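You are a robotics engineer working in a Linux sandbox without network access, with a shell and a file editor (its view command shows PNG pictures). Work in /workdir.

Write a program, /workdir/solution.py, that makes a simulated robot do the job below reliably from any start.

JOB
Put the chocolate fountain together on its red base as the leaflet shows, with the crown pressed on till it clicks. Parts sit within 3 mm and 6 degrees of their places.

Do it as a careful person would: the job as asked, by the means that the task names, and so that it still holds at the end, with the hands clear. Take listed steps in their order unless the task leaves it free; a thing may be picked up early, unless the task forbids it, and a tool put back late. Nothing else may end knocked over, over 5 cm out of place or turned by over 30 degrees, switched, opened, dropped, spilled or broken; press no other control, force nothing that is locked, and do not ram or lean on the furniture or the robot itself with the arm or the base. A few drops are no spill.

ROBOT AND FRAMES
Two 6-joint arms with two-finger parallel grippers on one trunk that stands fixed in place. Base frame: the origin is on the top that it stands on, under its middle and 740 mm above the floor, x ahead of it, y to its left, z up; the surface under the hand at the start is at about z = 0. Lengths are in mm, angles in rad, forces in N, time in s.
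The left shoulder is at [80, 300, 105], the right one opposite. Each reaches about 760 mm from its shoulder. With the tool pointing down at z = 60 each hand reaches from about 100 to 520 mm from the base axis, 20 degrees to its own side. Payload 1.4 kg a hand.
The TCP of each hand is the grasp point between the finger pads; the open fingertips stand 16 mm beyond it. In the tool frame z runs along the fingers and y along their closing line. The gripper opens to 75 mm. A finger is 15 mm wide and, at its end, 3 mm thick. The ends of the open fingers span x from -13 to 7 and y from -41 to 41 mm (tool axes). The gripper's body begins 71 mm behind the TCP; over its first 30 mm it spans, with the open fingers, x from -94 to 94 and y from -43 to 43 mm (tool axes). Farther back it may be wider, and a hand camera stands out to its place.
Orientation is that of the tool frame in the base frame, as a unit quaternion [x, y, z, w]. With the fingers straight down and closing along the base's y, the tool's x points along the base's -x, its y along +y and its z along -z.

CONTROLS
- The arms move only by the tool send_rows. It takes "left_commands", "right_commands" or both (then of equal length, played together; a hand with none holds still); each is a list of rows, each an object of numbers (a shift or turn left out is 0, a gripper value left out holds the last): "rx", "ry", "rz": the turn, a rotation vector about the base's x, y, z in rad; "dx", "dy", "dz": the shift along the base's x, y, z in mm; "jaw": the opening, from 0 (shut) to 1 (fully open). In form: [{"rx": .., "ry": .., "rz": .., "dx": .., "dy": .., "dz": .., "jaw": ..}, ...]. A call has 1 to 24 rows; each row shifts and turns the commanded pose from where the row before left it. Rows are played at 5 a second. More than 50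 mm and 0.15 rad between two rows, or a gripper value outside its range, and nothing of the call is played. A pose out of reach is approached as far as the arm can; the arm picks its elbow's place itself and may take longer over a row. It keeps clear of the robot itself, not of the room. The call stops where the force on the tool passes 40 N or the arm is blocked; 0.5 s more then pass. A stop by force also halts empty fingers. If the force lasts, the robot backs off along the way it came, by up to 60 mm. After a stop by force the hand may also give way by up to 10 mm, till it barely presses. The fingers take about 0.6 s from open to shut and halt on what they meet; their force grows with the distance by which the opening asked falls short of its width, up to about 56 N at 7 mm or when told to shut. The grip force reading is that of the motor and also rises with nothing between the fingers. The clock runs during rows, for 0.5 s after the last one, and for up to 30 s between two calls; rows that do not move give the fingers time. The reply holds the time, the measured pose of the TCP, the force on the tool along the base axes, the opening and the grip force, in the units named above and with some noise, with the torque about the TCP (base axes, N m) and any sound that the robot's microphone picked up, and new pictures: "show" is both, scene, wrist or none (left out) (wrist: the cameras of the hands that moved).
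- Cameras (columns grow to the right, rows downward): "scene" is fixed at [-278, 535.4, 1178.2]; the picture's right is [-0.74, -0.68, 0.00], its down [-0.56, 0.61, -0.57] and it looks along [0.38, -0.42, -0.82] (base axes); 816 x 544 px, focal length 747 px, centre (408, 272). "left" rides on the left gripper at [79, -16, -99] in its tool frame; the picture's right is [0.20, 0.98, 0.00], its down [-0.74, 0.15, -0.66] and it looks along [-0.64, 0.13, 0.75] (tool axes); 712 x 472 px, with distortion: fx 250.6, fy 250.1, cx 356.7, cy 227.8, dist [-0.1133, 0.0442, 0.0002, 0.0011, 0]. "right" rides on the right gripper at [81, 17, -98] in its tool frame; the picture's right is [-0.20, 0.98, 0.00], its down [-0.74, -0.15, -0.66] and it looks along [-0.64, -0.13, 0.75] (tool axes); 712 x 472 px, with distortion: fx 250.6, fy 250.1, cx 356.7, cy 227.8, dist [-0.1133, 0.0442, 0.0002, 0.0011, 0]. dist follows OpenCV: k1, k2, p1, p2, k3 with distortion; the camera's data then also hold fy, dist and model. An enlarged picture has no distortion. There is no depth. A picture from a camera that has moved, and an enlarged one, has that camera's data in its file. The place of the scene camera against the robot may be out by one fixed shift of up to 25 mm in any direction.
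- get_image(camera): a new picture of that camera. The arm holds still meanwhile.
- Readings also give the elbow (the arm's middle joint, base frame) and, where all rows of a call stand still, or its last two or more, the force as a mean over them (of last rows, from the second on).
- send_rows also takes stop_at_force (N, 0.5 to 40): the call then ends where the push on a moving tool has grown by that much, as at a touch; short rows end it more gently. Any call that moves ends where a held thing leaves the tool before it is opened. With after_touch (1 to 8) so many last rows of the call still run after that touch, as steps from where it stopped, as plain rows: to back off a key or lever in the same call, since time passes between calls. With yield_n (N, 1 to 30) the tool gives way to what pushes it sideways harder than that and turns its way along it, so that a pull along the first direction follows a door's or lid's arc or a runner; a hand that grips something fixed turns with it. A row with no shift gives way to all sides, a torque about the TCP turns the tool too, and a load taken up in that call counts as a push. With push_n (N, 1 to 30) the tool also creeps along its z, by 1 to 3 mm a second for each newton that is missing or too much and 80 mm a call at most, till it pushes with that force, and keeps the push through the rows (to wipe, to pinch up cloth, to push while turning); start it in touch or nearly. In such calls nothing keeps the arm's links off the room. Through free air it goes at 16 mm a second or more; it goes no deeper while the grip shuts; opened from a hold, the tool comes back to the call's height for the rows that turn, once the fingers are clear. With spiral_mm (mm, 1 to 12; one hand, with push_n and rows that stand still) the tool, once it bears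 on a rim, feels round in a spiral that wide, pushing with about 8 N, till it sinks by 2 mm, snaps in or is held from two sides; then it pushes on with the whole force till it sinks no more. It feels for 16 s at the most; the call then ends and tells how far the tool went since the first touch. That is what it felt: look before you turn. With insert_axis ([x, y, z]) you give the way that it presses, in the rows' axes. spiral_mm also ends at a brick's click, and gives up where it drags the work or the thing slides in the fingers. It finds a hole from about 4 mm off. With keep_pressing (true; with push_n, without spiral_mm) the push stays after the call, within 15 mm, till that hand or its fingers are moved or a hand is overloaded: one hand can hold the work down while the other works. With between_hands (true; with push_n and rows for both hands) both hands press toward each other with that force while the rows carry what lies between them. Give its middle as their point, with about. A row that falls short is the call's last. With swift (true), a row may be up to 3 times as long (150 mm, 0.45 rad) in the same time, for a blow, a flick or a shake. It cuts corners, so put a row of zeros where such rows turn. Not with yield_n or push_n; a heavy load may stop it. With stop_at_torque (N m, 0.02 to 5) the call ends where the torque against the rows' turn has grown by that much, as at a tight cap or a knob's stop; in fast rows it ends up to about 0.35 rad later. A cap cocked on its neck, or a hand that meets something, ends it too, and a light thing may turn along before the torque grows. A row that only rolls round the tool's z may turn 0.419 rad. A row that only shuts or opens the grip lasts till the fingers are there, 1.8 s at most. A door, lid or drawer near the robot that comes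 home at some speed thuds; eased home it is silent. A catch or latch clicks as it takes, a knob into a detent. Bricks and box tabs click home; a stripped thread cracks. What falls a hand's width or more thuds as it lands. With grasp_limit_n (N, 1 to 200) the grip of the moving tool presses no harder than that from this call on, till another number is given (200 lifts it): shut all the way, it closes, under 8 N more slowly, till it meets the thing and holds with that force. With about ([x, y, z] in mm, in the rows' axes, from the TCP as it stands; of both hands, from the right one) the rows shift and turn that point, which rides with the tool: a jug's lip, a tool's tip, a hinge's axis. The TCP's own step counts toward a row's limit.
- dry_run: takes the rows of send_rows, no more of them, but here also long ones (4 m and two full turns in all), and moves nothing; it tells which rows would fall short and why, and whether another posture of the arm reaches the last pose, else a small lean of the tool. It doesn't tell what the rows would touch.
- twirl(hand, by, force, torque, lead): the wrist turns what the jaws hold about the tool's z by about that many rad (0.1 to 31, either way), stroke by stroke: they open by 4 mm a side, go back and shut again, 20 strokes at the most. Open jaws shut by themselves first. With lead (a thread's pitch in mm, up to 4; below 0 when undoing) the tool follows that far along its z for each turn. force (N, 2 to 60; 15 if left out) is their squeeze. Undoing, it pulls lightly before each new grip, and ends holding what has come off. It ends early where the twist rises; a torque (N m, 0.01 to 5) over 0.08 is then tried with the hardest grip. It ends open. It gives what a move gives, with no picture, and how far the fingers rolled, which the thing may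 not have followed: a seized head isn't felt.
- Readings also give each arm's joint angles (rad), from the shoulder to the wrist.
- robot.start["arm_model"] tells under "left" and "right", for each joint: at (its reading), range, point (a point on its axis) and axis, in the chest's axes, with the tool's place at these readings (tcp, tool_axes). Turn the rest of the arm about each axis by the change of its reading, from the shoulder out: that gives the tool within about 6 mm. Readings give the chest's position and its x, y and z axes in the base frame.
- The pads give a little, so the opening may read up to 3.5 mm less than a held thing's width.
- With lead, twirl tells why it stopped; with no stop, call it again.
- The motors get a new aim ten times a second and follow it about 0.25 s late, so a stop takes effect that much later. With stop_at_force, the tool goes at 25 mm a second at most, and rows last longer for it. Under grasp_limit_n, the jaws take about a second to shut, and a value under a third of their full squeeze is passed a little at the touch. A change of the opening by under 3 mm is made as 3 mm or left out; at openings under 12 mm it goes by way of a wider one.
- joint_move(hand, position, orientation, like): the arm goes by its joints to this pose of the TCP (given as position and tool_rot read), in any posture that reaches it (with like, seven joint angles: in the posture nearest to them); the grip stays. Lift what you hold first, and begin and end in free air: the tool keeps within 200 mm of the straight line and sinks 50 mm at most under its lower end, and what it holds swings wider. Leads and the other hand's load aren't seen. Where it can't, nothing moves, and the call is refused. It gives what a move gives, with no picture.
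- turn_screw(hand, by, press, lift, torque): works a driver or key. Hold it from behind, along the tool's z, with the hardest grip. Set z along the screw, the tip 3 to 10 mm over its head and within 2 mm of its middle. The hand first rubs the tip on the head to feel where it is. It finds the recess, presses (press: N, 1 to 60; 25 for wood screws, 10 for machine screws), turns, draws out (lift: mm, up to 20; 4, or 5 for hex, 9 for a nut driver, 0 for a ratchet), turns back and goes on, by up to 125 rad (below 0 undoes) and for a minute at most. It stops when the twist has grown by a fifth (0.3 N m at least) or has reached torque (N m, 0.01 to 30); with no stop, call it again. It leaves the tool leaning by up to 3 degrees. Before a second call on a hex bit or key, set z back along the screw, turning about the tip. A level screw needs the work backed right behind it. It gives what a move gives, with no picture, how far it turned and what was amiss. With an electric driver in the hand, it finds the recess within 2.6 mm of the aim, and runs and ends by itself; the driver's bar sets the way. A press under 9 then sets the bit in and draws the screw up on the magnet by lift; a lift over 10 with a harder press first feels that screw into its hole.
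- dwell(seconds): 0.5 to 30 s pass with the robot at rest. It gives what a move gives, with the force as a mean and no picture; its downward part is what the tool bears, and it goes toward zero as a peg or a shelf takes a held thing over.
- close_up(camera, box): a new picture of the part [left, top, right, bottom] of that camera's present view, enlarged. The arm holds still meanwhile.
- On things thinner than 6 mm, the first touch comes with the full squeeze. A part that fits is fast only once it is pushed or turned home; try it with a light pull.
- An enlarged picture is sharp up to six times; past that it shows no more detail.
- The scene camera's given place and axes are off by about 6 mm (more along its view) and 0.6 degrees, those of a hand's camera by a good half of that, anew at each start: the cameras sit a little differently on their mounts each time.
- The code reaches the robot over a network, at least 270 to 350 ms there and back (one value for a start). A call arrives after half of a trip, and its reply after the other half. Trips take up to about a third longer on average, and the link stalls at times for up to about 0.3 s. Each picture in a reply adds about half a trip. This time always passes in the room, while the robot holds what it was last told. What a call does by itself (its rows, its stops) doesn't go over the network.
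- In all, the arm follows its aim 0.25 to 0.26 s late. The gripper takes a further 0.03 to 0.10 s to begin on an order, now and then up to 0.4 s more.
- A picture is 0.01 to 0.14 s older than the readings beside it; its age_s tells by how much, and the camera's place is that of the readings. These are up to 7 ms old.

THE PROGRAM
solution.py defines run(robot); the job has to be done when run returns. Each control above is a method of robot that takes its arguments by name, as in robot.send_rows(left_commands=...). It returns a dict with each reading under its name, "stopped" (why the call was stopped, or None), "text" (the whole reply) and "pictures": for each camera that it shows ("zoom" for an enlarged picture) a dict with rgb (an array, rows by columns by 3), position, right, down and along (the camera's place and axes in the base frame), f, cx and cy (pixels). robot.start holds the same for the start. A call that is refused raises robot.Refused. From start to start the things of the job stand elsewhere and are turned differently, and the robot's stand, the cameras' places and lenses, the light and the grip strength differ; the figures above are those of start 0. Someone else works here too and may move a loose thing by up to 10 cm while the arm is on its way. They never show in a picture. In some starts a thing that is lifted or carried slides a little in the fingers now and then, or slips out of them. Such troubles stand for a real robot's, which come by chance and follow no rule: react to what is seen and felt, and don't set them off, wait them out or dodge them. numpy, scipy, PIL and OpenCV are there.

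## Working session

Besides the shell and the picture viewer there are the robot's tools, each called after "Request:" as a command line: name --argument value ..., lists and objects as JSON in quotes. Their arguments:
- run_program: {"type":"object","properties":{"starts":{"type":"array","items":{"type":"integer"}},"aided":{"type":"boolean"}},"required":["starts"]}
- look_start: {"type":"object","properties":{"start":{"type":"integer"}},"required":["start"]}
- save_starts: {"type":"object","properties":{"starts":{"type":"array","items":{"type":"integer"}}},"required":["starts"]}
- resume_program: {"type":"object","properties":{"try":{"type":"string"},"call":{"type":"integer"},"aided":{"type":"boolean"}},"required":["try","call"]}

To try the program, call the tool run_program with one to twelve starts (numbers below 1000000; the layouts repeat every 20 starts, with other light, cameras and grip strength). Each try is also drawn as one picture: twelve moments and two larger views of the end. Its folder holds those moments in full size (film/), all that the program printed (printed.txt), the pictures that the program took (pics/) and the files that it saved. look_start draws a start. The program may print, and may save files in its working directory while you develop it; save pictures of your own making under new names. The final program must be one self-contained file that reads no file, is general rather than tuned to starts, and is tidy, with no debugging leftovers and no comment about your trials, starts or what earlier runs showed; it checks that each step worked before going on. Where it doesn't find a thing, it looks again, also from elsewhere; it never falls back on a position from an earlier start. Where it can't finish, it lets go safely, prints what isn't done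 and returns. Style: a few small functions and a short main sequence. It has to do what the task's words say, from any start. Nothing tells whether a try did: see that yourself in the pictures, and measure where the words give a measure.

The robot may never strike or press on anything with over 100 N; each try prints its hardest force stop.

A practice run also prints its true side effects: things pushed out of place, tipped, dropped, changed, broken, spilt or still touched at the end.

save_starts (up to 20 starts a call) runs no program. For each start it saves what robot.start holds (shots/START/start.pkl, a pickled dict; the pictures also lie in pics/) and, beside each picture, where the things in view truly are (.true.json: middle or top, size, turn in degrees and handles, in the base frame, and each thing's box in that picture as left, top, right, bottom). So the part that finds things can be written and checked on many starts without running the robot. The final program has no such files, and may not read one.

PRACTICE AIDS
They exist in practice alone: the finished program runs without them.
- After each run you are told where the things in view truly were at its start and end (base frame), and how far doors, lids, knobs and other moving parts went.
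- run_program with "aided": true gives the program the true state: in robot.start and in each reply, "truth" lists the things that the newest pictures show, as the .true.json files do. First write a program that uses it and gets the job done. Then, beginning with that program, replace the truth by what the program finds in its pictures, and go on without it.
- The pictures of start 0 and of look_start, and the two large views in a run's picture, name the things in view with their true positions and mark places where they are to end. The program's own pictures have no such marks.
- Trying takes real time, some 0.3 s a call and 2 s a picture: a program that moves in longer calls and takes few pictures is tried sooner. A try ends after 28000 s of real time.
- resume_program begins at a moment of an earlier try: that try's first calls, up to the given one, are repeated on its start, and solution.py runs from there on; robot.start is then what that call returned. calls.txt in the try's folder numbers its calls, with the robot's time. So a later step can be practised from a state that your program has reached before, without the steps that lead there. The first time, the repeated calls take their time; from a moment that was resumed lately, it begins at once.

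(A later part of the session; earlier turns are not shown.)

```bash
cd /workdir/dev; sed -n 420,830p sol.py
```

```text
            if k in (0, 3):
                outline, self.share = visible_outline(view, shape, self.pose, others, 4)
            if len(outline[0]) < 10:
                return
            uv, n, rates = pixel_rates(view, self.pose, outline)
            offset, clear = view.nearest_edges(uv, n, reach)
            weight = outline[2] * clear / (1 + (offset / (0.45 * reach)) ** 2) ** 2
            trust = weight * min(1, 50 / outline[2].sum()) / (0.8 * grain) ** 2
            self.information = rates.T @ (rates * trust[:, None])
            twist = twist + np.linalg.solve(self.information + prior, rates.T @ (trust * offset) - prior @ twist)
        self.pose, self.support = nudged(T, twist), weight.sum()
        self.tint = view.tint(shape, self.pose, outline[0])
        self.quality = self.support / outline[2].sum() + 0.1 * (shape.colour == "red" and self.tint > 0.85)
        self.surprise = twist @ prior @ twist
        self.merit = self.quality + 0.3 * min(self.tint, 0.4) - 0.004 * self.surprise
        self.likeness = self.quality + 0.5 * min(self.tint - shape.tint, 0)

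    def good(self, least=0.3):
        return self.quality > least and self.support > 8 and self.surprise < 40


def best_fit(view, shape, T, cov, others):
    """The best fit near pose T, or None if the shape is not in view there."""
    outline, _ = visible_outline(view, shape, T, others)
    if outline[2].sum() < 12:
        return None
    fits = [Fit(view, shape, T, cov, others, twist) for twist in rough_guesses(view, shape, T, cov, outline)]
    return max(fits, key=lambda fit: fit.merit)


def likely_places(view, camera, shape, height, count=4):
    """Poses in the work area at which the shape, upright at that height, best matches the picture."""
    eye, back = camera[:3, 3], inv(camera)
    poses, scores = [np.zeros((0, 4, 4))], [[]]
    for far in np.arange(max(70, shape.radius + 20), 520, 4.0):
        a = np.arange(-np.pi, np.pi, 3.5 / far)
        places = np.column_stack([eye[0] - far * np.cos(a), eye[1] - far * np.sin(a), height + 0 * a])
        middle = moved(back, places + shape.middle)
        ok = view.inside(view.project(middle)) & (middle[:, 2] > 40) & in_work_area(places)
        for yaw in shape.turns if ok.any() else []:
            local = np.array([far * np.cos(yaw), -far * np.sin(yaw), eye[2] - height])
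            P, D, W = shape.outline(local, 4 * np.linalg.norm(local) / view.focal[0])
            shows = ~shape.hides(local, P)
            poses.append(frame(turn((a[ok, None] + yaw) * UP), places[ok]))
            scores.append(view.likeness(shape, back @ poses[-1], thinned((P[shows], D[shows], W[shows]), 70), 2))
    poses, best = np.concatenate(poses)[np.argsort(-np.concatenate(scores))], []
    while len(poses) and len(best) < count:
        best.append(poses[0])
        poses = poses[np.linalg.norm(poses[:, :3, 3] - poses[0, :3, 3], axis=1) > 30]
    return best


def in_work_area(P):
    return ((P[..., :2] > WORK_AREA[0]) & (P[..., :2] < WORK_AREA[1])).all(-1)


# ---------------------------------------------------------------- arms

JOINTS = [0, 1, 3, 4, 5, 6]
STIFFNESS = np.array([2e5, 2e5, 2e5, 1e4, 1e4, 1e4])  # N mm per rad
UNSEEN_FLEX = 0.2  # the give that the readings don't show, as a share of the give that they do


class Chain:
    """An arm's kinematics in the base frame, for many postures at once."""

    def __init__(self, model, chest):
        self.rest, self.limits = np.array(model["at"])[JOINTS], np.array(model["range"])[JOINTS]
        self.points = moved(chest, np.array(model["point"])[JOINTS])
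        self.axes = spun(chest, unit(np.array(model["axis"])[JOINTS]))
        self.tool = chest @ frame(Rotation.from_matrix(np.transpose(model["tool_axes"])).as_matrix(), model["tcp"])
        self.foot = self.points[0] * [1, 1, 0]

    def forward(self, q):
        """Tool pose, and each joint's point and axis."""
        T, points, axes = frame(p=np.zeros(q.shape[:-1] + (3,))), [], []
        for k, (point, axis) in enumerate(zip(self.points, self.axes)):
            points.append(moved(T, point[None])[..., 0, :])
            axes.append(spun(T, axis[None])[..., 0, :])
            R = turn((q[..., k:k + 1] - self.rest[k]) * axis)
            T = T @ frame(R, point - R @ point)
        return T @ self.tool, np.stack(points, -2), np.stack(axes, -2)

    def jacobian(self, q, about=None):
        T, points, axes = self.forward(q)
        about = T[..., None, :3, 3] if about is None else about
        return T, np.swapaxes(np.concatenate([np.cross(axes, about - points), axes], -1), -1, -2)

    def wrist(self, T):
        """Where the wrist is from the first joint's axis, on which the arm's bearing would be undefined."""
        return (T[..., :3, 3] - 185 * T[..., :3, 2] - self.foot)[..., :2]

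    def solve(self, T):
        """Joint angles for tool poses, and by how much they miss."""
        wrist = self.wrist(T)
        q = np.zeros(T.shape[:-2] + (6,)) + [0, 0.2, 1.6, 0.3, np.pi / 2, 0]
        q[..., 0] = self.rest[0] + self.axes[0, 2] * np.arctan2(wrist[..., 1], wrist[..., 0])
        scale = np.array([1, 1, 1, 200, 200, 200])
        for _ in range(30):
            here, J = self.jacobian(q)
            miss, J = twist_between(here, T) * scale, J * scale[:, None]
            Jt = np.swapaxes(J, -1, -2)
            step = np.linalg.solve(Jt @ J + 30 * np.eye(6), Jt @ miss[..., None])[..., 0]
            step /= np.maximum(1, np.abs(step).max(-1, keepdims=True) / 0.45)
            q, last = np.clip(q + step, *self.limits.T), q
            if np.abs(q - last).max() < 2e-4:
                break
        return q, np.linalg.norm(miss, axis=-1)

    def room(self, q):
        """How far postures are from the joints' ends and, with 200 mm counting as 1, from full stretch and self-contact."""
        T, points, _ = self.forward(q)
        hand = moved(T, np.array([[81, -16 * np.sign(self.foot[1]), -113], [-12, 51, -76], [-12, -51, -76]]))
        own = [(self.foot + [0, -85, 10], self.foot + [0, 85, 10], 72), (self.foot, self.points[0], 88),
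               (points[..., 1, :], points[..., 2, :], 70)]
        gap = np.min([from_segment(hand, a, b).min(-1) - radius for a, b, radius in own], 0)
        upper, fore, whole = (np.linalg.norm(points[..., a, :] - points[..., b, :], axis=-1) for a, b in ((1, 2), (2, 3), (1, 3)))
        gap = np.min([gap, np.linalg.norm(self.wrist(T), axis=-1) - 40, 1.5 * (upper + fore - whole - 3)], 0)
        low, high = self.limits.T
        return np.min([gap / 200, (q - low).min(-1), (high - q).min(-1)], 0)


class Arm:
    """One arm: its readings, its commanded pose, and the errors that turn readings into true poses."""

    def __init__(self, robot, side, index):
        start = robot.start
        self.robot, self.side, self.index, self.other = robot, side, index, None
        self.chain = Chain(start["arm_model"][side], frame(np.transpose(start["chest axes"]), start["chest position"]))
        self.offsets, self.shift, self.travelled = np.zeros(6), np.zeros(3), np.zeros(6)
        self.load, self.least_opening = None, 0.0
        self.q = np.array(start[side + "_joint angles"])[JOINTS]
        self.read(start)
        self.aim, self.lens = self.reading, View(start["pictures"][side])
        self.given_mount = self.mount = inv(self.reading) @ self.lens.given

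    def read(self, reply):
        side = self.side
        q = np.array(reply[side + "_joint angles"])[JOINTS]
        self.travelled += np.abs(q - self.q)
        self.q, self.opening = q, reply[side + "_opening"]
        self.reading = frame(Rotation.from_quat(reply[side + "_tool_rot"]).as_matrix(), reply[side + "_position"])
        self.force = np.array(reply[side + "_wrist_force"])
        if self.load and any(sound in str(reply.get("heard")) for sound in ("snap", "click")):
            self.load.clicked = True

    def read_both(self, reply):
        """An arm goes on settling after its own call, so every reply counts for both."""
        self.read(reply)
        self.other.read(reply)

    def correction(self, q):
        """What turns a read tool pose into the true one, at these read joint angles."""
        return frame(p=self.shift) @ self.chain.forward(q + self.offsets)[0] @ inv(self.chain.forward(q)[0])

    @property
    def hand(self):
        return self.correction(self.q) @ self.reading

    @property
    def camera(self):
        return self.hand @ self.mount

    def postures(self, poses):
        """True joint angles for true tool poses, and the room that the arm has left there."""
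        q, miss = self.chain.solve(frame(p=-self.shift) @ poses)
        return q, np.where(miss < 1, self.chain.room(q - self.offsets), -miss / 100)

    def as_read(self, poses):
        return inv(self.correction(self.postures(poses)[0] - self.offsets)) @ poses

    def commands(self, aims, **jaw):
        """The rows that lead from the present command through these read poses."""
        steps = twist_between(np.array([self.aim, *aims[:-1]]), np.array(aims)).tolist()
        return {self.side + "_commands": [dict(zip(("dx", "dy", "dz", "rx", "ry", "rz"), step), **jaw) for step in steps]}

    def reaches(self, poses):
        """Whether the robot itself finds a way of true tool poses to be within reach."""
        some = poses[np.linspace(0, len(poses) - 1, 24).round().astype(int)]
        return "fall short" not in self.robot.dry_run(**self.commands(self.as_read(some)))["text"]

    def play(self, aims, rest=1, **jaw):
        """Command these read poses, one per row. Returns why the arm stopped short of them, if it did."""
        aims = [*aims] + [aims[-1] if len(aims) else self.aim] * rest
        for first in range(0, len(aims), 24):
            batch = aims[first:first + 24]
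            reply = self.robot.send_rows(**self.commands(batch, **jaw))
            stopped = reply["stopped"] or ("out of reach" if "out of reach" in reply["text"] else None)
            self.read_both(reply)
            if stopped:
                self.read_both(self.robot.dwell(seconds=1))
            self.aim = self.reading if stopped else batch[-1]
            if self.load and self.opening < self.least_opening:
                raise Slipped(f"the {self.load.name} slipped out of the fingers")
            if stopped and ("blocked" not in stopped or np.linalg.norm((batch[-1] - self.reading)[:3, 3]) > 12):
                return stopped

    def follow(self, poses, pace=28.0):
        """Move through true tool poses that lie close together, easing in and out."""
        way = np.concatenate([self.aim[None], self.as_read(poses)])
        steps = twist_between(way[:-1], way[1:])
        cost = np.maximum(np.linalg.norm(steps[:, :3], axis=1) / pace, np.linalg.norm(steps[:, 3:], axis=1) / 0.09)
        clock = np.concatenate([[0], np.cumsum(cost + 1e-6)])
        t = np.linspace(0, 1, int(1.25 * clock[-1]) + 3)[1:]
        at = np.interp(t - 0.04 * np.sin(2 * np.pi * t), clock / clock[-1], np.arange(len(way)))
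        k = np.minimum(at.astype(int), len(steps) - 1)
        return self.play(nudged(way[k], steps[k] * (at - k)[:, None]))

    def miss(self, pose, point):
        """The twist, about a point that rides with the tool, from the read pose to a true pose."""
        at = frame(p=point)
        return twist_between(self.reading @ at, self.as_read(pose[None])[0] @ at)

    def giving(self, force, point):
        """The twist by which the command has to lead, for a point that rides with the tool to push with a force."""
        J = self.chain.jacobian(self.q, (self.reading @ frame(p=point))[:3, 3])[1]
        return J @ (force @ J[:3] / STIFFNESS)

    def shove(self, twist, point=np.zeros(3), pace=6.0):
        """Shift the command by a twist about a point that rides with the tool."""
        at = frame(p=point)
        count = int(max(np.linalg.norm(twist[:3]) / pace, np.linalg.norm(twist[3:]) / 0.04)) + 1
        return self.play(line(self.aim @ at, nudged(self.aim @ at, twist), count) @ inv(at))

    def settle(self, pose, point, within, tries=8):
        """Go to a near pose, adding to the command what friction and sag leave over."""
        added = np.zeros(6)
        for k in range(tries):
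            miss = self.miss(pose, point)
            sizes = np.array([np.linalg.norm(miss[:2]), abs(miss[2]) - 1, np.linalg.norm(miss[3:]) / DEG - 0.2])
            twist = miss * np.repeat(np.where(sizes > 2.5, 1, 0.75) * (sizes > 0.6 * within), [2, 1, 3])
            added += twist * (k > 0)
            if sizes.max() < within or np.linalg.norm(added[:3]) > 10 or self.shove(twist, point, 5 + sizes.max() / 5):
                break

    def jaws(self, opening):
        if abs(opening - self.opening) > 2:
            self.play([], rest=4, jaw=opening / 75)


# ---------------------------------------------------------------- what is where

Offer = namedtuple("Offer", "score part pose")


class Part:
    """A part's shape and its pose: in the base frame, or in the tool frame of the arm that holds it."""

    def __init__(self, name, shape, floor=TRAY_FLOOR, pose=None):
        self.name, self.shape, self.floor, self.pose = name, shape, floor, pose
        self.holder = self.index = self.carrier = self.origin = None
        self.floor_doubt, self.covered, self.clicked, self.in_place = 0.3, False, False, False

    @property
    def place(self):
        return self.holder.hand @ self.pose if self.holder else self.pose

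    def rides_on(self, other):
        return self is other or self.carrier is not None and self.carrier.rides_on(other)


class World:
    """The filter. For each arm it holds joint offsets, a shift and the camera's mount; for each part a pose."""
    ARM_DOUBT = np.r_[0.7 * DEG, [1.3 * DEG] * 2, [2.5 * DEG] * 3, [5.0] * 3, [4.0] * 3, [0.3 * DEG] * 3]

    def __init__(self, robot, parts):
        self.robot, self.parts, self.base = robot, parts, parts[0]
        self.arms = [Arm(robot, side, np.arange(15) + 15 * k) for k, side in enumerate(("left", "right"))]
        self.arms[0].other, self.arms[1].other = self.arms[::-1]
        for k, part in enumerate(parts):
            part.index = np.arange(6) + 30 + 6 * k
        self.cov = np.diag(np.r_[self.ARM_DOUBT, self.ARM_DOUBT, np.ones(6 * len(parts))] ** 2)

    def known(self):
        return [part for part in self.parts if part.pose is not None]

    def missing(self):
        return [part for part in self.parts if part.pose is None]

    def stack(self):
        return [part for part in self.known() if part.rides_on(self.base)]

    def forget(self, part):
        """A part has gone from where it was; it may now be on the tray or on the table beside it."""
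        part.pose = part.holder = part.carrier = None
        part.floor, part.floor_doubt = TRAY_FLOOR / 2, TRAY_FLOOR / 2

    def shake(self, part, sigma):
        """Allow for a part having moved by about sigma in its own axes, together with all that it carries."""
        root = np.zeros((len(self.cov), 6))
        for rider in self.known():
            if rider.rides_on(part):
                root[rider.index] = lever((rider.pose - part.pose)[:3, 3], part.pose[:3, :3]) * sigma
        self.cov = self.cov + root @ root.T

    def put(self, part, pose, sigma, holder=None, carrier=None):
        """Set a part's pose anew; it shares the error of its carrier."""
        part.pose, part.holder, part.carrier = pose, holder, carrier
        change = np.eye(len(self.cov))
        change[part.index] = 0
        if carrier:
            change[np.ix_(part.index, carrier.index)] = lever((pose - carrier.pose)[:3, 3])
        self.cov = change @ self.cov @ change.T
        self.shake(part, sigma)

    def influence(self, arm, part, T):
        """How each state moves a pose T that the arm's camera sees: of a part, or of the hand's own fingers."""
        S, seen = np.zeros((6, len(self.cov))), arm.mount[:3, :3].T
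        S[:, arm.index[9:]] = -lever(T[:3, 3], seen)
        if part is None:
            return S
        to_camera = lever(np.zeros(3), arm.camera[:3, :3].T)
        S[:, part.index] = to_camera @ lever(np.zeros(3), part.holder.hand[:3, :3]) if part.holder else to_camera
        for mover, sign in ((arm, -1), (part.holder, 1)):
            if mover:
                J = mover.chain.jacobian(mover.q + mover.offsets, part.place[:3, 3] - mover.shift)[1]
                S[:, mover.index[:9]] += sign * to_camera @ np.hstack([J, np.eye(6, 3)])
        return S

    def correct(self, change):
        for arm in self.arms:
            d = change[arm.index]
            arm.offsets, arm.shift, arm.mount = arm.offsets + d[:6], arm.shift + d[6:9], nudged(arm.mount, d[9:])
        for part in self.known():
            part.pose = nudged(part.pose, change[part.index])

    def seen_pose(self, arm, part):
        return inv(arm.mount) if part is None else inv(arm.camera) @ part.place

    def blockers(self, arm, part):
        """Everything else that may hide a part, or the fingers, with its pose in the camera's frame."""
        solids = [(other.shape, self.seen_pose(arm, other)) for other in self.known() if other is not part]
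        for owner in self.arms if part else []:
            margin = 6 if owner is not arm else 0.7 if part is arm.load else 2
            solids += [(hull, inv(arm.camera) @ owner.hand) for hull in Fingers(owner.opening).solids(margin)]
        return solids

    def expect(self, arm, part):
        """A part's pose as the camera should see it, how the states move it, and its covariance."""
        T = self.seen_pose(arm, part)
        S = self.influence(arm, part, T)
        blur, depth = 0.05 + np.linalg.norm(T[:3, 3]) ** 2 / 3e5, np.r_[0.007 * T[:3, 3], 0, 0, 0]
        noise = np.diag([blur] * 3 + [0.1 * DEG] * 3) ** 2 + np.outer(depth, depth) * (part is not None)
        return T, S, S @ self.cov @ S.T + noise

    def fit(self, arm, view, part):
        T, _, cov = self.expect(arm, part)
        shape = Fingers(arm.opening) if part is None else part.shape
        return best_fit(view, shape, T, cov, self.blockers(arm, part))

    def accept(self, arm, part, fit):
        T, S, cov = self.expect(arm, part)
        gain = self.cov @ S.T
        self.correct(gain @ np.linalg.solve(cov, twist_between(T, fit.pose)))
        self.cov = self.cov - gain @ np.linalg.solve(np.eye(6) + fit.information @ cov, fit.information) @ gain.T
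        self.cov = (self.cov + self.cov.T) / 2

    def picture(self, arm, points=None):
        """A new picture from an arm's camera; given points, it is enlarged to hold just those."""
        if points is None:
            picture = self.robot.get_image(camera=arm.side)["pictures"][arm.side]
        else:
            box = arm.lens.box(moved(inv(arm.camera), points))
            picture = self.robot.close_up(camera=arm.side, box=box)["pictures"]["zoom"]
        view = View(picture)
        arm.reading = view.given @ inv(arm.given_mount)
        for each in self.arms:
            way, index = np.minimum(each.travelled, 1.0) ** 0.7, each.index[:9]
            drift = np.r_[(0.01 + 0.1 * way.max() + 0.25 * way) * DEG, [0.03 + 0.8 * way.max()] * 3]
            self.cov[index, index] += drift ** 2
            each.travelled = np.zeros(6)
        return view

    def loose_fit(self, arm, view, part, sigma):
        """The fit of a part that may have moved by about sigma, and the covariance that goes with that.

        Seen in the other hand, it may as well be that hand's place which is wrong."""
        cov = self.cov
        self.shake(part, sigma)
        if part.holder is arm.other:
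            self.cov[(part.holder.index[6:9],) * 2] += (sigma[:3] / 2) ** 2
        fit, loose, self.cov = self.fit(arm, view, part), self.cov, cov
        return fit, loose

    def measure(self, arm, view, part, sigma=None):
        """Fit one part, or the fingers, and take the fit in if it is good.

        A part that may have moved by about sigma counts as moved only if it fits clearly better so."""
        fit = self.fit(arm, view, part)
        fit = fit if fit and (fit.good(part.shape.faint) if part else fit.good()) else None
        if sigma is not None:
            wide, cov = self.loose_fit(arm, view, part, sigma)
            if wide and wide.good() and (fit is None or wide.quality > fit.quality + 0.07):
                fit, self.cov = wide, cov
        if fit:
            self.accept(arm, part, fit)
        return fit

    def observe(self, arm, view, parts=None):
        """Measure these parts, or all that are near, the largest in the picture first. Returns the good fits."""
        def extent(part):
            T = self.seen_pose(arm, part)
            return visible_outline(view, part.shape, T, [], 12)[0][2].sum() * (np.linalg.norm(T[:3, 3]) < 520)
        sizes = {part: extent(part) for part in parts or self.known() if not part.covered}
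        order = sorted((part for part in sizes if sizes[part] > 4), key=sizes.get, reverse=True)
        slides = {part: spread(1, 15, 1.5, part.shape.loose_yaw) for part in order if part.holder}
        fits = {part: self.measure(arm, view, part, slides.get(part)) for part in order}
        return {part: fit for part, fit in fits.items() if fit}

    def forget_absent(self, arm, view, seen):
        """Forget the loose parts that should be in plain view, but aren't among those seen nor close by."""
```

```bash
cd /workdir/dev; sed -n 830,1180p sol.py
```

```text
        """Forget the loose parts that should be in plain view, but aren't among those seen nor close by."""
        for part in self.known():
            T = self.seen_pose(arm, part)
            loose = not (part in seen or part.holder or part.rides_on(self.base)) and np.linalg.norm(T[:3, 3]) < 330
            if loose and visible_outline(view, part.shape, T, self.blockers(arm, part))[1] > 0.8:
                if not self.measure(arm, view, part, spread(8, 1, 0.5, part.shape.loose_yaw)):
                    self.forget(part)

    def find_stack(self, arm, view):
        """Search a picture for a fountain that has been moved, by its basin or else its bare base."""
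        stack = self.stack()
        probe, poses, cov = stack[:2][-1], [part.pose for part in stack], self.cov
        for pose in likely_places(view, arm.camera, probe.shape, probe.pose[2, 3]):
            shift = frame(p=(pose - probe.pose)[:3, 3])
            for part in stack:
                part.pose = shift @ part.pose
            self.shake(self.base, spread(10, 0.3, 0.1))
            fit = self.fit(arm, view, probe)
            if fit and fit.good() and fit.likeness > probe.shape.sure + 0.04:
                self.accept(arm, probe, fit)
                return True
            self.cov = cov
            for part, old in zip(stack, poses):
                part.pose = old
        return False

    def vacant(self, part, pose):
        return all(np.linalg.norm((other.pose - pose)[:2, 3]) > 0.7 * (other.shape.radius + part.shape.radius)
                   for other in self.known() if other is not part and not other.holder)

    def stand(self, arm, part, pose):
        """Put a part where a search with this arm's camera found it."""
        slack = 6 + 500 * np.sqrt(np.diag(self.cov)[arm.index[3]])
        self.put(part, pose, spread(slack, part.floor_doubt, 0.1, part.shape.loose_yaw))

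    def try_place(self, arm, view, part, pose):
        """The fit of an unplaced part, were it standing about there, and the pose that this would give it."""
        cov = self.cov
        self.stand(arm, part, pose)
        fit = self.fit(arm, view, part)
        part.pose, self.cov = None, cov
        if fit and fit.quality > 0.2 and fit.share > 0.55:
            return Offer(fit.likeness, part, upright(arm.camera @ fit.pose, part.floor))

    def discover(self, arm, view):
        """Search a picture for the parts whose place is unknown, and confirm each match in an enlarged one."""
        def wanted():
            return {part.shape: part for part in self.missing()[::-1]}
        offers = [self.try_place(arm, view, part, pose) for part in wanted().values()
                  for pose in likely_places(view, arm.camera, part.shape, part.floor) if self.vacant(part, pose)]
        offers = sorted((offer for offer in offers if offer and offer.score > 0.3), key=lambda offer: -offer.score)
        while offers:
            spot = offers[0].pose
            rivals = [offer for offer in offers if np.linalg.norm((offer.pose - spot)[:3, 3]) < 25]
            offers = [offer for offer in offers if np.linalg.norm((offer.pose - spot)[:3, 3]) >= 25]
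            rivals = {offer.part.shape: offer.pose for offer in rivals[::-1]}
            if any(shape in TIERS for shape in rivals):
                rivals = {shape: spot for shape in TIERS} | rivals
            rivals = {wanted()[shape]: pose for shape, pose in rivals.items() if shape in wanted()}
            if any(self.vacant(part, pose) for part, pose in rivals.items()):
                self.confirm(arm, rivals)

    def confirm(self, arm, rivals):
        """Decide in an enlarged picture which of these parts, if any, stands at its supposed pose."""
        view = self.picture(arm, np.vstack([moved(pose, part.shape.skin()) for part, pose in rivals.items()]))
        offers = [self.try_place(arm, view, part, pose) for part, pose in rivals.items()]
        best = max(filter(None, offers), key=lambda offer: offer.score, default=None)
        if best and best.score > best.part.shape.sure and self.vacant(best.part, best.pose):
            self.stand(arm, best.part, best.pose)
            if not self.measure(arm, view, best.part):
                best.part.pose = None


# ---------------------------------------------------------------- planning

Grasp = namedtuple("Grasp", "arm dip take_yaw give_yaw")
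FINGERTIP = np.array([6.5, 0.0, 16.0])
# The gripper's body, its camera, and the camera's line of sight to the fingertips.
HAND_BALLS = np.array([[-42, 0, -125, 42], [-42, 0, -165, 45], [88, 0, -108, 30], [55, 0, -110, 20], [20, 0, -110, 20], [42, 0, -50, 0]]
                      + [[x, y, -82, 23] for x in (-8, -42, -76) for y in (-42, 0, 42)], float)
FINGER_BALLS = np.array([[1, 2, 10, 8], [-5, 4, -8, 13], [-12, 8, -30, 19], [-42, 8, -42, 17], [-8, 13, -52, 17],
                         [-70, 13, -58, 15]], float)


def balls(arm, poses, q, opening):
    """The load, hand and arm as balls for each pose: centres, radii, and how many come before the arm's."""
    fingers = FINGER_BALLS + [0, opening / 2, 0, 0]
    load = [[*point, 3] for point in moved(arm.load.pose, arm.load.shape.skin())] if arm.load else np.zeros((0, 4))
    hand = np.vstack([load, HAND_BALLS, fingers, fingers * [1, -1, 1, 1]])
    joints = arm.chain.forward(q)[1] + arm.shift
    links = [joints[:, k] + t * (joints[:, k + 1] - joints[:, k]) for k in (1, 2) for t in np.linspace(0.2, 1, 5)]
    centres = np.concatenate([moved(poses, hand[:, :3]), np.stack(links + [joints[:, 4]], 1)], 1)
    return centres, np.r_[hand[:, 3], [40] * 11], len(hand)


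def from_drum(P, centre, radius, top):
    """Signed distance from an upright cylinder that reaches down to the table."""
    out, up = np.linalg.norm(P[..., :2] - centre[:2], axis=-1) - radius, P[..., 2] - top
    return np.where((out > 0) & (up > 0), np.hypot(out, up), np.maximum(out, up))


def clearance(world, arm, poses, opening, ignore=(), axes=3):
    """For each tool pose: the gap to everything else, and the room that the arm has left.

    With axes=2 the other arm is kept clear of at any height."""
    q, room = arm.postures(poses)
    P, radii, count = balls(arm, poses, q, opening)
    gaps = [from_drum(P, np.zeros(2), 45, 900), np.maximum(LEAFLET_FOOT + 0.35 * P[..., 2] - P[..., 0], P[..., 2] - 270),
            np.where(np.arange(len(radii)) < count, from_drum(P, arm.chain.foot, 55, 140), 99)]
    for part in world.known():
        if not part.holder and part not in ignore:
            gaps += [from_drum(P, part.pose[:3, 3], r, part.pose[2, 3] + z) for r, z in part.shape.drums]
    other = arm.other
    if other not in ignore:
        centres, sizes, _ = balls(other, other.hand[None], other.q[None] + other.offsets, other.opening)
        gaps.append([(cdist(some[:, :axes], centres[0, :, :axes]) - sizes - 10).min(1) for some in P])
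    return (np.min(gaps, 0) - radii).min(1), room


def polar(arm, T):
    """A pose as its bearing from the arm's foot and the pose with that bearing taken out."""
    bearing = np.arctan2(*(T[:3, 3] - arm.chain.foot)[1::-1])
    return bearing, inv(frame(turn(bearing * UP), arm.chain.foot)) @ T


def swing(arm, bearing, local):
    return frame(turn(np.multiply.outer(bearing, UP)), arm.chain.foot) @ local


def waypoint(arm, end, reach, height):
    """A route's end lifted and brought within a range of reach, its fingers raised toward the level if the arm needs that."""
    place = frame(end[:3, :3], [np.clip(end[0, 3], *reach), 0, max(end[2, 3], height)])
    options = nudged(place, np.outer(np.arange(0, 36, 5) * DEG, np.r_[0, 0, 0, -end[:3, 1]]))
    own, *room = arm.postures(swing(arm, 0.0, np.concatenate([end[None], options])))[1]
    return options[np.minimum(room, min(own - 0.005, 0.08)).argmax()]


def routes(arm, A, B):
    """Ways from pose A to pose B, the plainest first: lift, draw in, swing round, reach out, lower."""
    (a, first), (b, last) = polar(arm, A), polar(arm, B)
    reaches = {(0, 999): 0, (0, 300): 140, (270, 320): 150, (0, 235): 155}
    for reach, height in sorted(product(reaches, (0, 170, 230, 275, 310, 345)), key=lambda way: reaches[way[0]] + way[1]):
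        lift = min(height, 265 if reach[0] else 999)
        keys = [(a, first), (a, waypoint(arm, first, (0, 999), lift)), (a, waypoint(arm, first, reach, height)),
                (b, waypoint(arm, last, reach, height)), (b, waypoint(arm, last, (0, 999), lift)), (b, last)]
        way = []
        for (p, P), (q, Q) in zip(keys, keys[1:]):
            length = np.linalg.norm(twist_between(P, Q) * np.repeat([1, 150], 3)) + 350 * abs(q - p)
            count = int(np.ceil(length / 22 - 0.01))
            way += [*swing(arm, np.linspace(p, q, count + 1)[1:], line(P, Q, count))] if count else []
        yield np.array(way or [B])


def extended(world, arm, begun, goal):
    """A way that has been begun, carried on to a pose by the plainest route that keeps clear; None if there is none."""
    ends = np.array([begun[-1], goal])
    end_gap, end_room = clearance(world, arm, ends, arm.opening)
    best, chosen = -18, None
    for way in routes(arm, *ends):
        gap, room = clearance(world, arm, way, arm.opening)
        gone = np.linalg.norm(way[:, None, :3, 3] - ends[:, :3, 3], axis=2)
        needed = np.minimum(25, (end_gap - 2 + 0.1 * gone).min(1))
        score = min((gap - needed).min(), 300 * (room.min() - min(0.02, end_room.min() - 0.01)))
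        if score > best and arm.reaches(np.array([*begun[1:], *way])):
            best, chosen = score, [*begun, *way]
        if best >= 0:
            break
    return chosen


def ways(world, arm, goal):
    """The direct way to a pose, then ways by a place high up in the open; None for each that there isn't."""
    yield extended(world, arm, [arm.hand], goal)
    places = np.array([outlook(arm, bearing, 270, 300, 40) for bearing in (-35, 0, 35)])
    for place in places[clearance(world, arm, places, arm.opening)[0] > 25]:
        begun = extended(world, arm, [arm.hand], place)
        yield begun and extended(world, arm, begun, goal)


def travel(world, arm, goal, short=0):
    """Move the hand, with its load, to a pose or till so far short of it."""
    way = next(filter(None, ways(world, arm, goal)), None)
    if way is None:
        raise Trouble(f"the {arm.side} arm has no clear way")
    while len(way) > 2 and np.linalg.norm((way[-1] - goal)[:3, 3]) < short:
        way.pop()
    stopped = arm.follow(np.array(way[1:]), pace=20 if arm.load else 30)
    if stopped and np.linalg.norm((way[-1] - arm.hand)[:3, 3]) > 25:
        raise Trouble(f"the {arm.side} arm did not get there: {stopped}")


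def outlook(arm, bearing, reach, height, dip):
    """A pose that faces away from the arm's foot; the bearing, in degrees, counts toward the other arm."""
    bearing = -bearing * DEG * np.sign(arm.chain.foot[1])
    return swing(arm, bearing, frame(hold(0.0, dip * DEG), [reach, 0, height]))


def park(world, arm):
    goal = outlook(arm, -35, 220, 290, 45)
    if np.linalg.norm((goal - arm.hand)[:3, 3]) > 30:
        travel(world, arm, goal)


def side_views(world, arm, target, across):
    """A few poses from which the hand's camera sees the target, as nearly as may be square to the direction across."""
    options = np.array(list(product((-1, 1), range(-45, 46, 15), (215, 255, 300, 350), range(-30, 31, 15), (36, 46))))
    side, askew, far, aside, dip = options.T
    bearing = across + (90 * side + askew) * DEG
    R = hold(bearing + aside * DEG, dip * DEG)
    eyes = np.column_stack([target[0] - far * np.cos(bearing), target[1] - far * np.sin(bearing),
                            150 + 0.55 * target[2] + 0 * far])
    poses = frame(R, eyes - R @ arm.mount[:3, 3])
    gap, room = clearance(world, arm, poses, 75, axes=2)
    room = np.minimum(np.minimum(gap, 250 * room), 25)
    score = 3 * room - 0.4 * np.abs(askew) - 0.1 * far - 0.25 * np.abs(aside) - 0.3 * dip
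    usable = room > 12
    for _ in range(3):
        if usable.any():
            best = np.where(usable, score, -np.inf).argmax()
            usable &= np.linalg.norm(eyes - eyes[best], axis=1) > 50
            yield poses[best]


def gripping(job, foot, yaw, dip):
    """The tool pose that grips the job's part where that stands upright on the point foot."""
    R = hold(yaw, dip)
    ahead = np.stack([np.cos(yaw), np.sin(yaw), 0 * yaw], -1)
    return frame(R, foot + job.grip * UP + 2.5 * ahead - R @ FINGERTIP)


def backed(T, back, up):
    """A tool pose drawn back on the level and lifted."""
    return frame(T[..., :3, :3], T[..., :3, 3] + up * UP - back * np.cross(T[..., :3, 1], UP))


def best_yaw(world, arm, job, dip, foot, offsets, ignore, shunned):
    """How good the best direction is from which to hold a part at a point, with the hand also backed off, and which.

    Postures in which the hand lies far from where it is read count as bad: the robot takes them for blocked."""
    aside = np.arange(-60, 61, 10) * DEG
    yaws = np.arctan2(*(foot - arm.chain.foot)[1::-1]) + aside
    poses = np.concatenate([backed(gripping(job, foot, yaws, dip), *offset) for offset in offsets])
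    gap, room = clearance(world, arm, poses, job.opening, [*ignore, arm.other])
    room = np.minimum(gap, 200 * room + 3).reshape(len(offsets), -1).min(0)
    astray = np.linalg.norm((arm.as_read(poses) - poses)[:, :3, 3], axis=1).reshape(len(offsets), -1).max(0)
    distrust = np.minimum(sum(1.5 + 3 * np.exp(-((yaws - yaw) / 0.25) ** 2) for yaw in shunned), 12)
    score = np.where(room < -4, -np.inf, np.interp(room, [-4, 14, 25], [-4, 14, 18]))
    score -= 6 * np.abs(aside) + distrust + 2 * np.maximum(astray - 43, 0)
    return score.max(), yaws[score.argmax()]


def choose_grasp(world, job, tried):
    """The arm, the dip and the directions for taking and placing a part that leave the most room and differ from those tried."""
    plans, carrier, stack = [], job.carrier.pose[:3, 3], world.stack()
    beside = stack if job.part.carrier else [job.part]
    for arm, (rank, dip) in product(world.arms, enumerate(np.array(job.dips) * DEG)):
        own = [grasp for grasp in tried if grasp.arm is arm]
        take = best_yaw(world, arm, job, dip, job.part.pose[:3, 3], [(0, 0), job.standoff, (0, 60)], beside,
                        [grasp.take_yaw for grasp in own])
        give = best_yaw(world, arm, job, dip, carrier + job.seat * UP, [(0, 0), (60, 0), (0, job.hover - job.seat)], stack,
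                        [grasp.give_yaw for grasp in own])
        span = sum(np.linalg.norm((p - arm.chain.foot)[:2]) for p in (carrier, job.part.pose[:3, 3]))
        grasp = Grasp(arm, dip, take[1], take[1] if job.part.carrier else give[1])
        plans.append((min(take[0], give[0]) - 3 * rank - span / 50, grasp))
    score, grasp = max(plans, key=lambda plan: plan[0])
    if score == -np.inf:
        raise Trouble(f"no room to take the {job.part.name}")
    return grasp


# ---------------------------------------------------------------- the job

# grip: height of the fingertips above the part's foot. standoff: (back, up) from where the hand comes in.
# hover, seat: heights of the foot on the carrier before lowering and at home.
# gates: where each narrow fit begins, as the foot's height on the carrier and the entering edge's on the part.
Job = namedtuple("Job", "part carrier grip width opening dips standoff hover gates seat")
FROM_ABOVE, FROM_BEHIND = (20, 75), (75, 10)
# Offsets (forward, aside) from the axis at which an entry is tried in turn.
ENTRIES = [(-0.2, 0), (-0.2, 0), (-1, 0), (0.5, 0), (-0.3, 0.7), (-0.3, -0.7), (-1.6, 0), (0, 0),
           (-1, 0.9), (-1, -0.9), (1.1, 0), (0.4, 0.8), (0.4, -0.8), (-0.5, 0)]
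# Bearing, reach, height and dip from which a hand looks over the table.
OUTLOOKS = [(0, 185, 220, 69), (45, 185, 220, 69), (45, 220, 265, 56), (0, 220, 265, 56), (-35, 185, 220, 69),
            (-35, 220, 265, 56), (22, 250, 245, 66), (70, 200, 245, 62), (-60, 200, 245, 62), (20, 300, 280, 56)]


def leaflet():
    """The base, and the steps of the leaflet in their order."""
    base, tower = Part("base", BASE, floor=0.0), Part("tower", TOWER)
    return base, [
        Job(Part("basin", BASIN), base, 6, 33.4, 62, (42, 39), FROM_ABOVE, 142, [(90, 0)], 70),
        Job(Part("auger", AUGER), base, 78, 23, 52, (36, 31), FROM_BEHIND, 155, [(108, 0)], 90),
        Job(tower, base, 80, 32, 62, (29, 25, 20), FROM_BEHIND, 280, [(179, 65), (89.5, 0)], 74),
        Job(Part("large tier", LARGE), tower, 27, 41, 70, (33,), FROM_ABOVE, 218, [(172, 18)], 47),
        Job(Part("first sleeve", SLEEVE), tower, 19, 41, 66, (37,), FROM_ABOVE, 218, [(190, 0)], 81),
        Job(Part("middle tier", MIDDLE), tower, 26, 41, 70, (37, 34), FROM_ABOVE, 218, [(172, 18)], 93),
        Job(Part("second sleeve", SLEEVE), tower, 16, 41, 66, (41, 38), FROM_ABOVE, 218, [(190, 0)], 127),
        Job(Part("small tier", SMALL), tower, 26, 41, 70, (37, 34), FROM_ABOVE, 218, [(172, 18)], 139),
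        Job(Part("crown", CROWN), tower, 21, 54, 75, (52, 47, 42, 37), FROM_ABOVE, 218, [(190, 0)], 175)]


def wake(world):
    """Lift both hands above the parts, and find from its own fingers where each camera sits."""
    for arm in world.arms:
        arm.follow(line(arm.hand, frame(hold(0.0, 45 * DEG), arm.hand[:3, 3] + [10, 0, 170])))
    for arm in world.arms:
        for bearing in (0, -20, 20, -40):
            travel(world, arm, outlook(arm, bearing, 220, 265, 56))
            fingers = Fingers(arm.opening).outline(None, 10)[0]
            if world.measure(arm, world.picture(arm, moved(arm.hand, fingers)), None):
                break


def outlooks(world):
    """Take the free hands from one outlook to the next, and give the picture from each."""
    for some, arm in product((OUTLOOKS[:2], OUTLOOKS[2:5], OUTLOOKS[5:]), world.arms):
        for where in some if not arm.load else []:
            with suppress(Trouble):
                park(world, arm.other)
                travel(world, arm, outlook(arm, *where))
            yield arm, world.picture(arm)


def survey(world):
    """Look round until every part's place is known, or no outlook is left."""
    for arm, view in outlooks(world) if world.missing() else []:
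        world.forget_absent(arm, view, world.observe(arm, view))
        world.discover(arm, view)
        if not world.missing():
            return


def span(part, low, high, radius=None):
    """Points round a stretch of a part's axis, in the base frame."""
    radius = radius or part.shape.radius
    return moved(part.place, np.array([[radius * np.cos(a), radius * np.sin(a), z]
                                       for z in (low, high) for a in np.arange(8) * np.pi / 4]))


def sight(world, arm, part, points=None):
    """Measure in a new picture; the part is sought a little wider if it isn't where expected. True if it is seen."""
    view = world.picture(arm, points)
    seen = world.observe(arm, view)
    if points is None:
        world.forget_absent(arm, view, [part, *seen])
    sigma = spread(6, 8, 5, part.shape.loose_yaw) if part.holder or part.carrier else spread(10, 1, 0.5)
    return part in seen or bool(world.measure(arm, view, part, sigma))


def sees_stack(world, arm, view):
    fits = world.observe(arm, view)
    return sum(fits[part].support for part in world.stack() if part in fits) > 30 or world.find_stack(arm, view)
```

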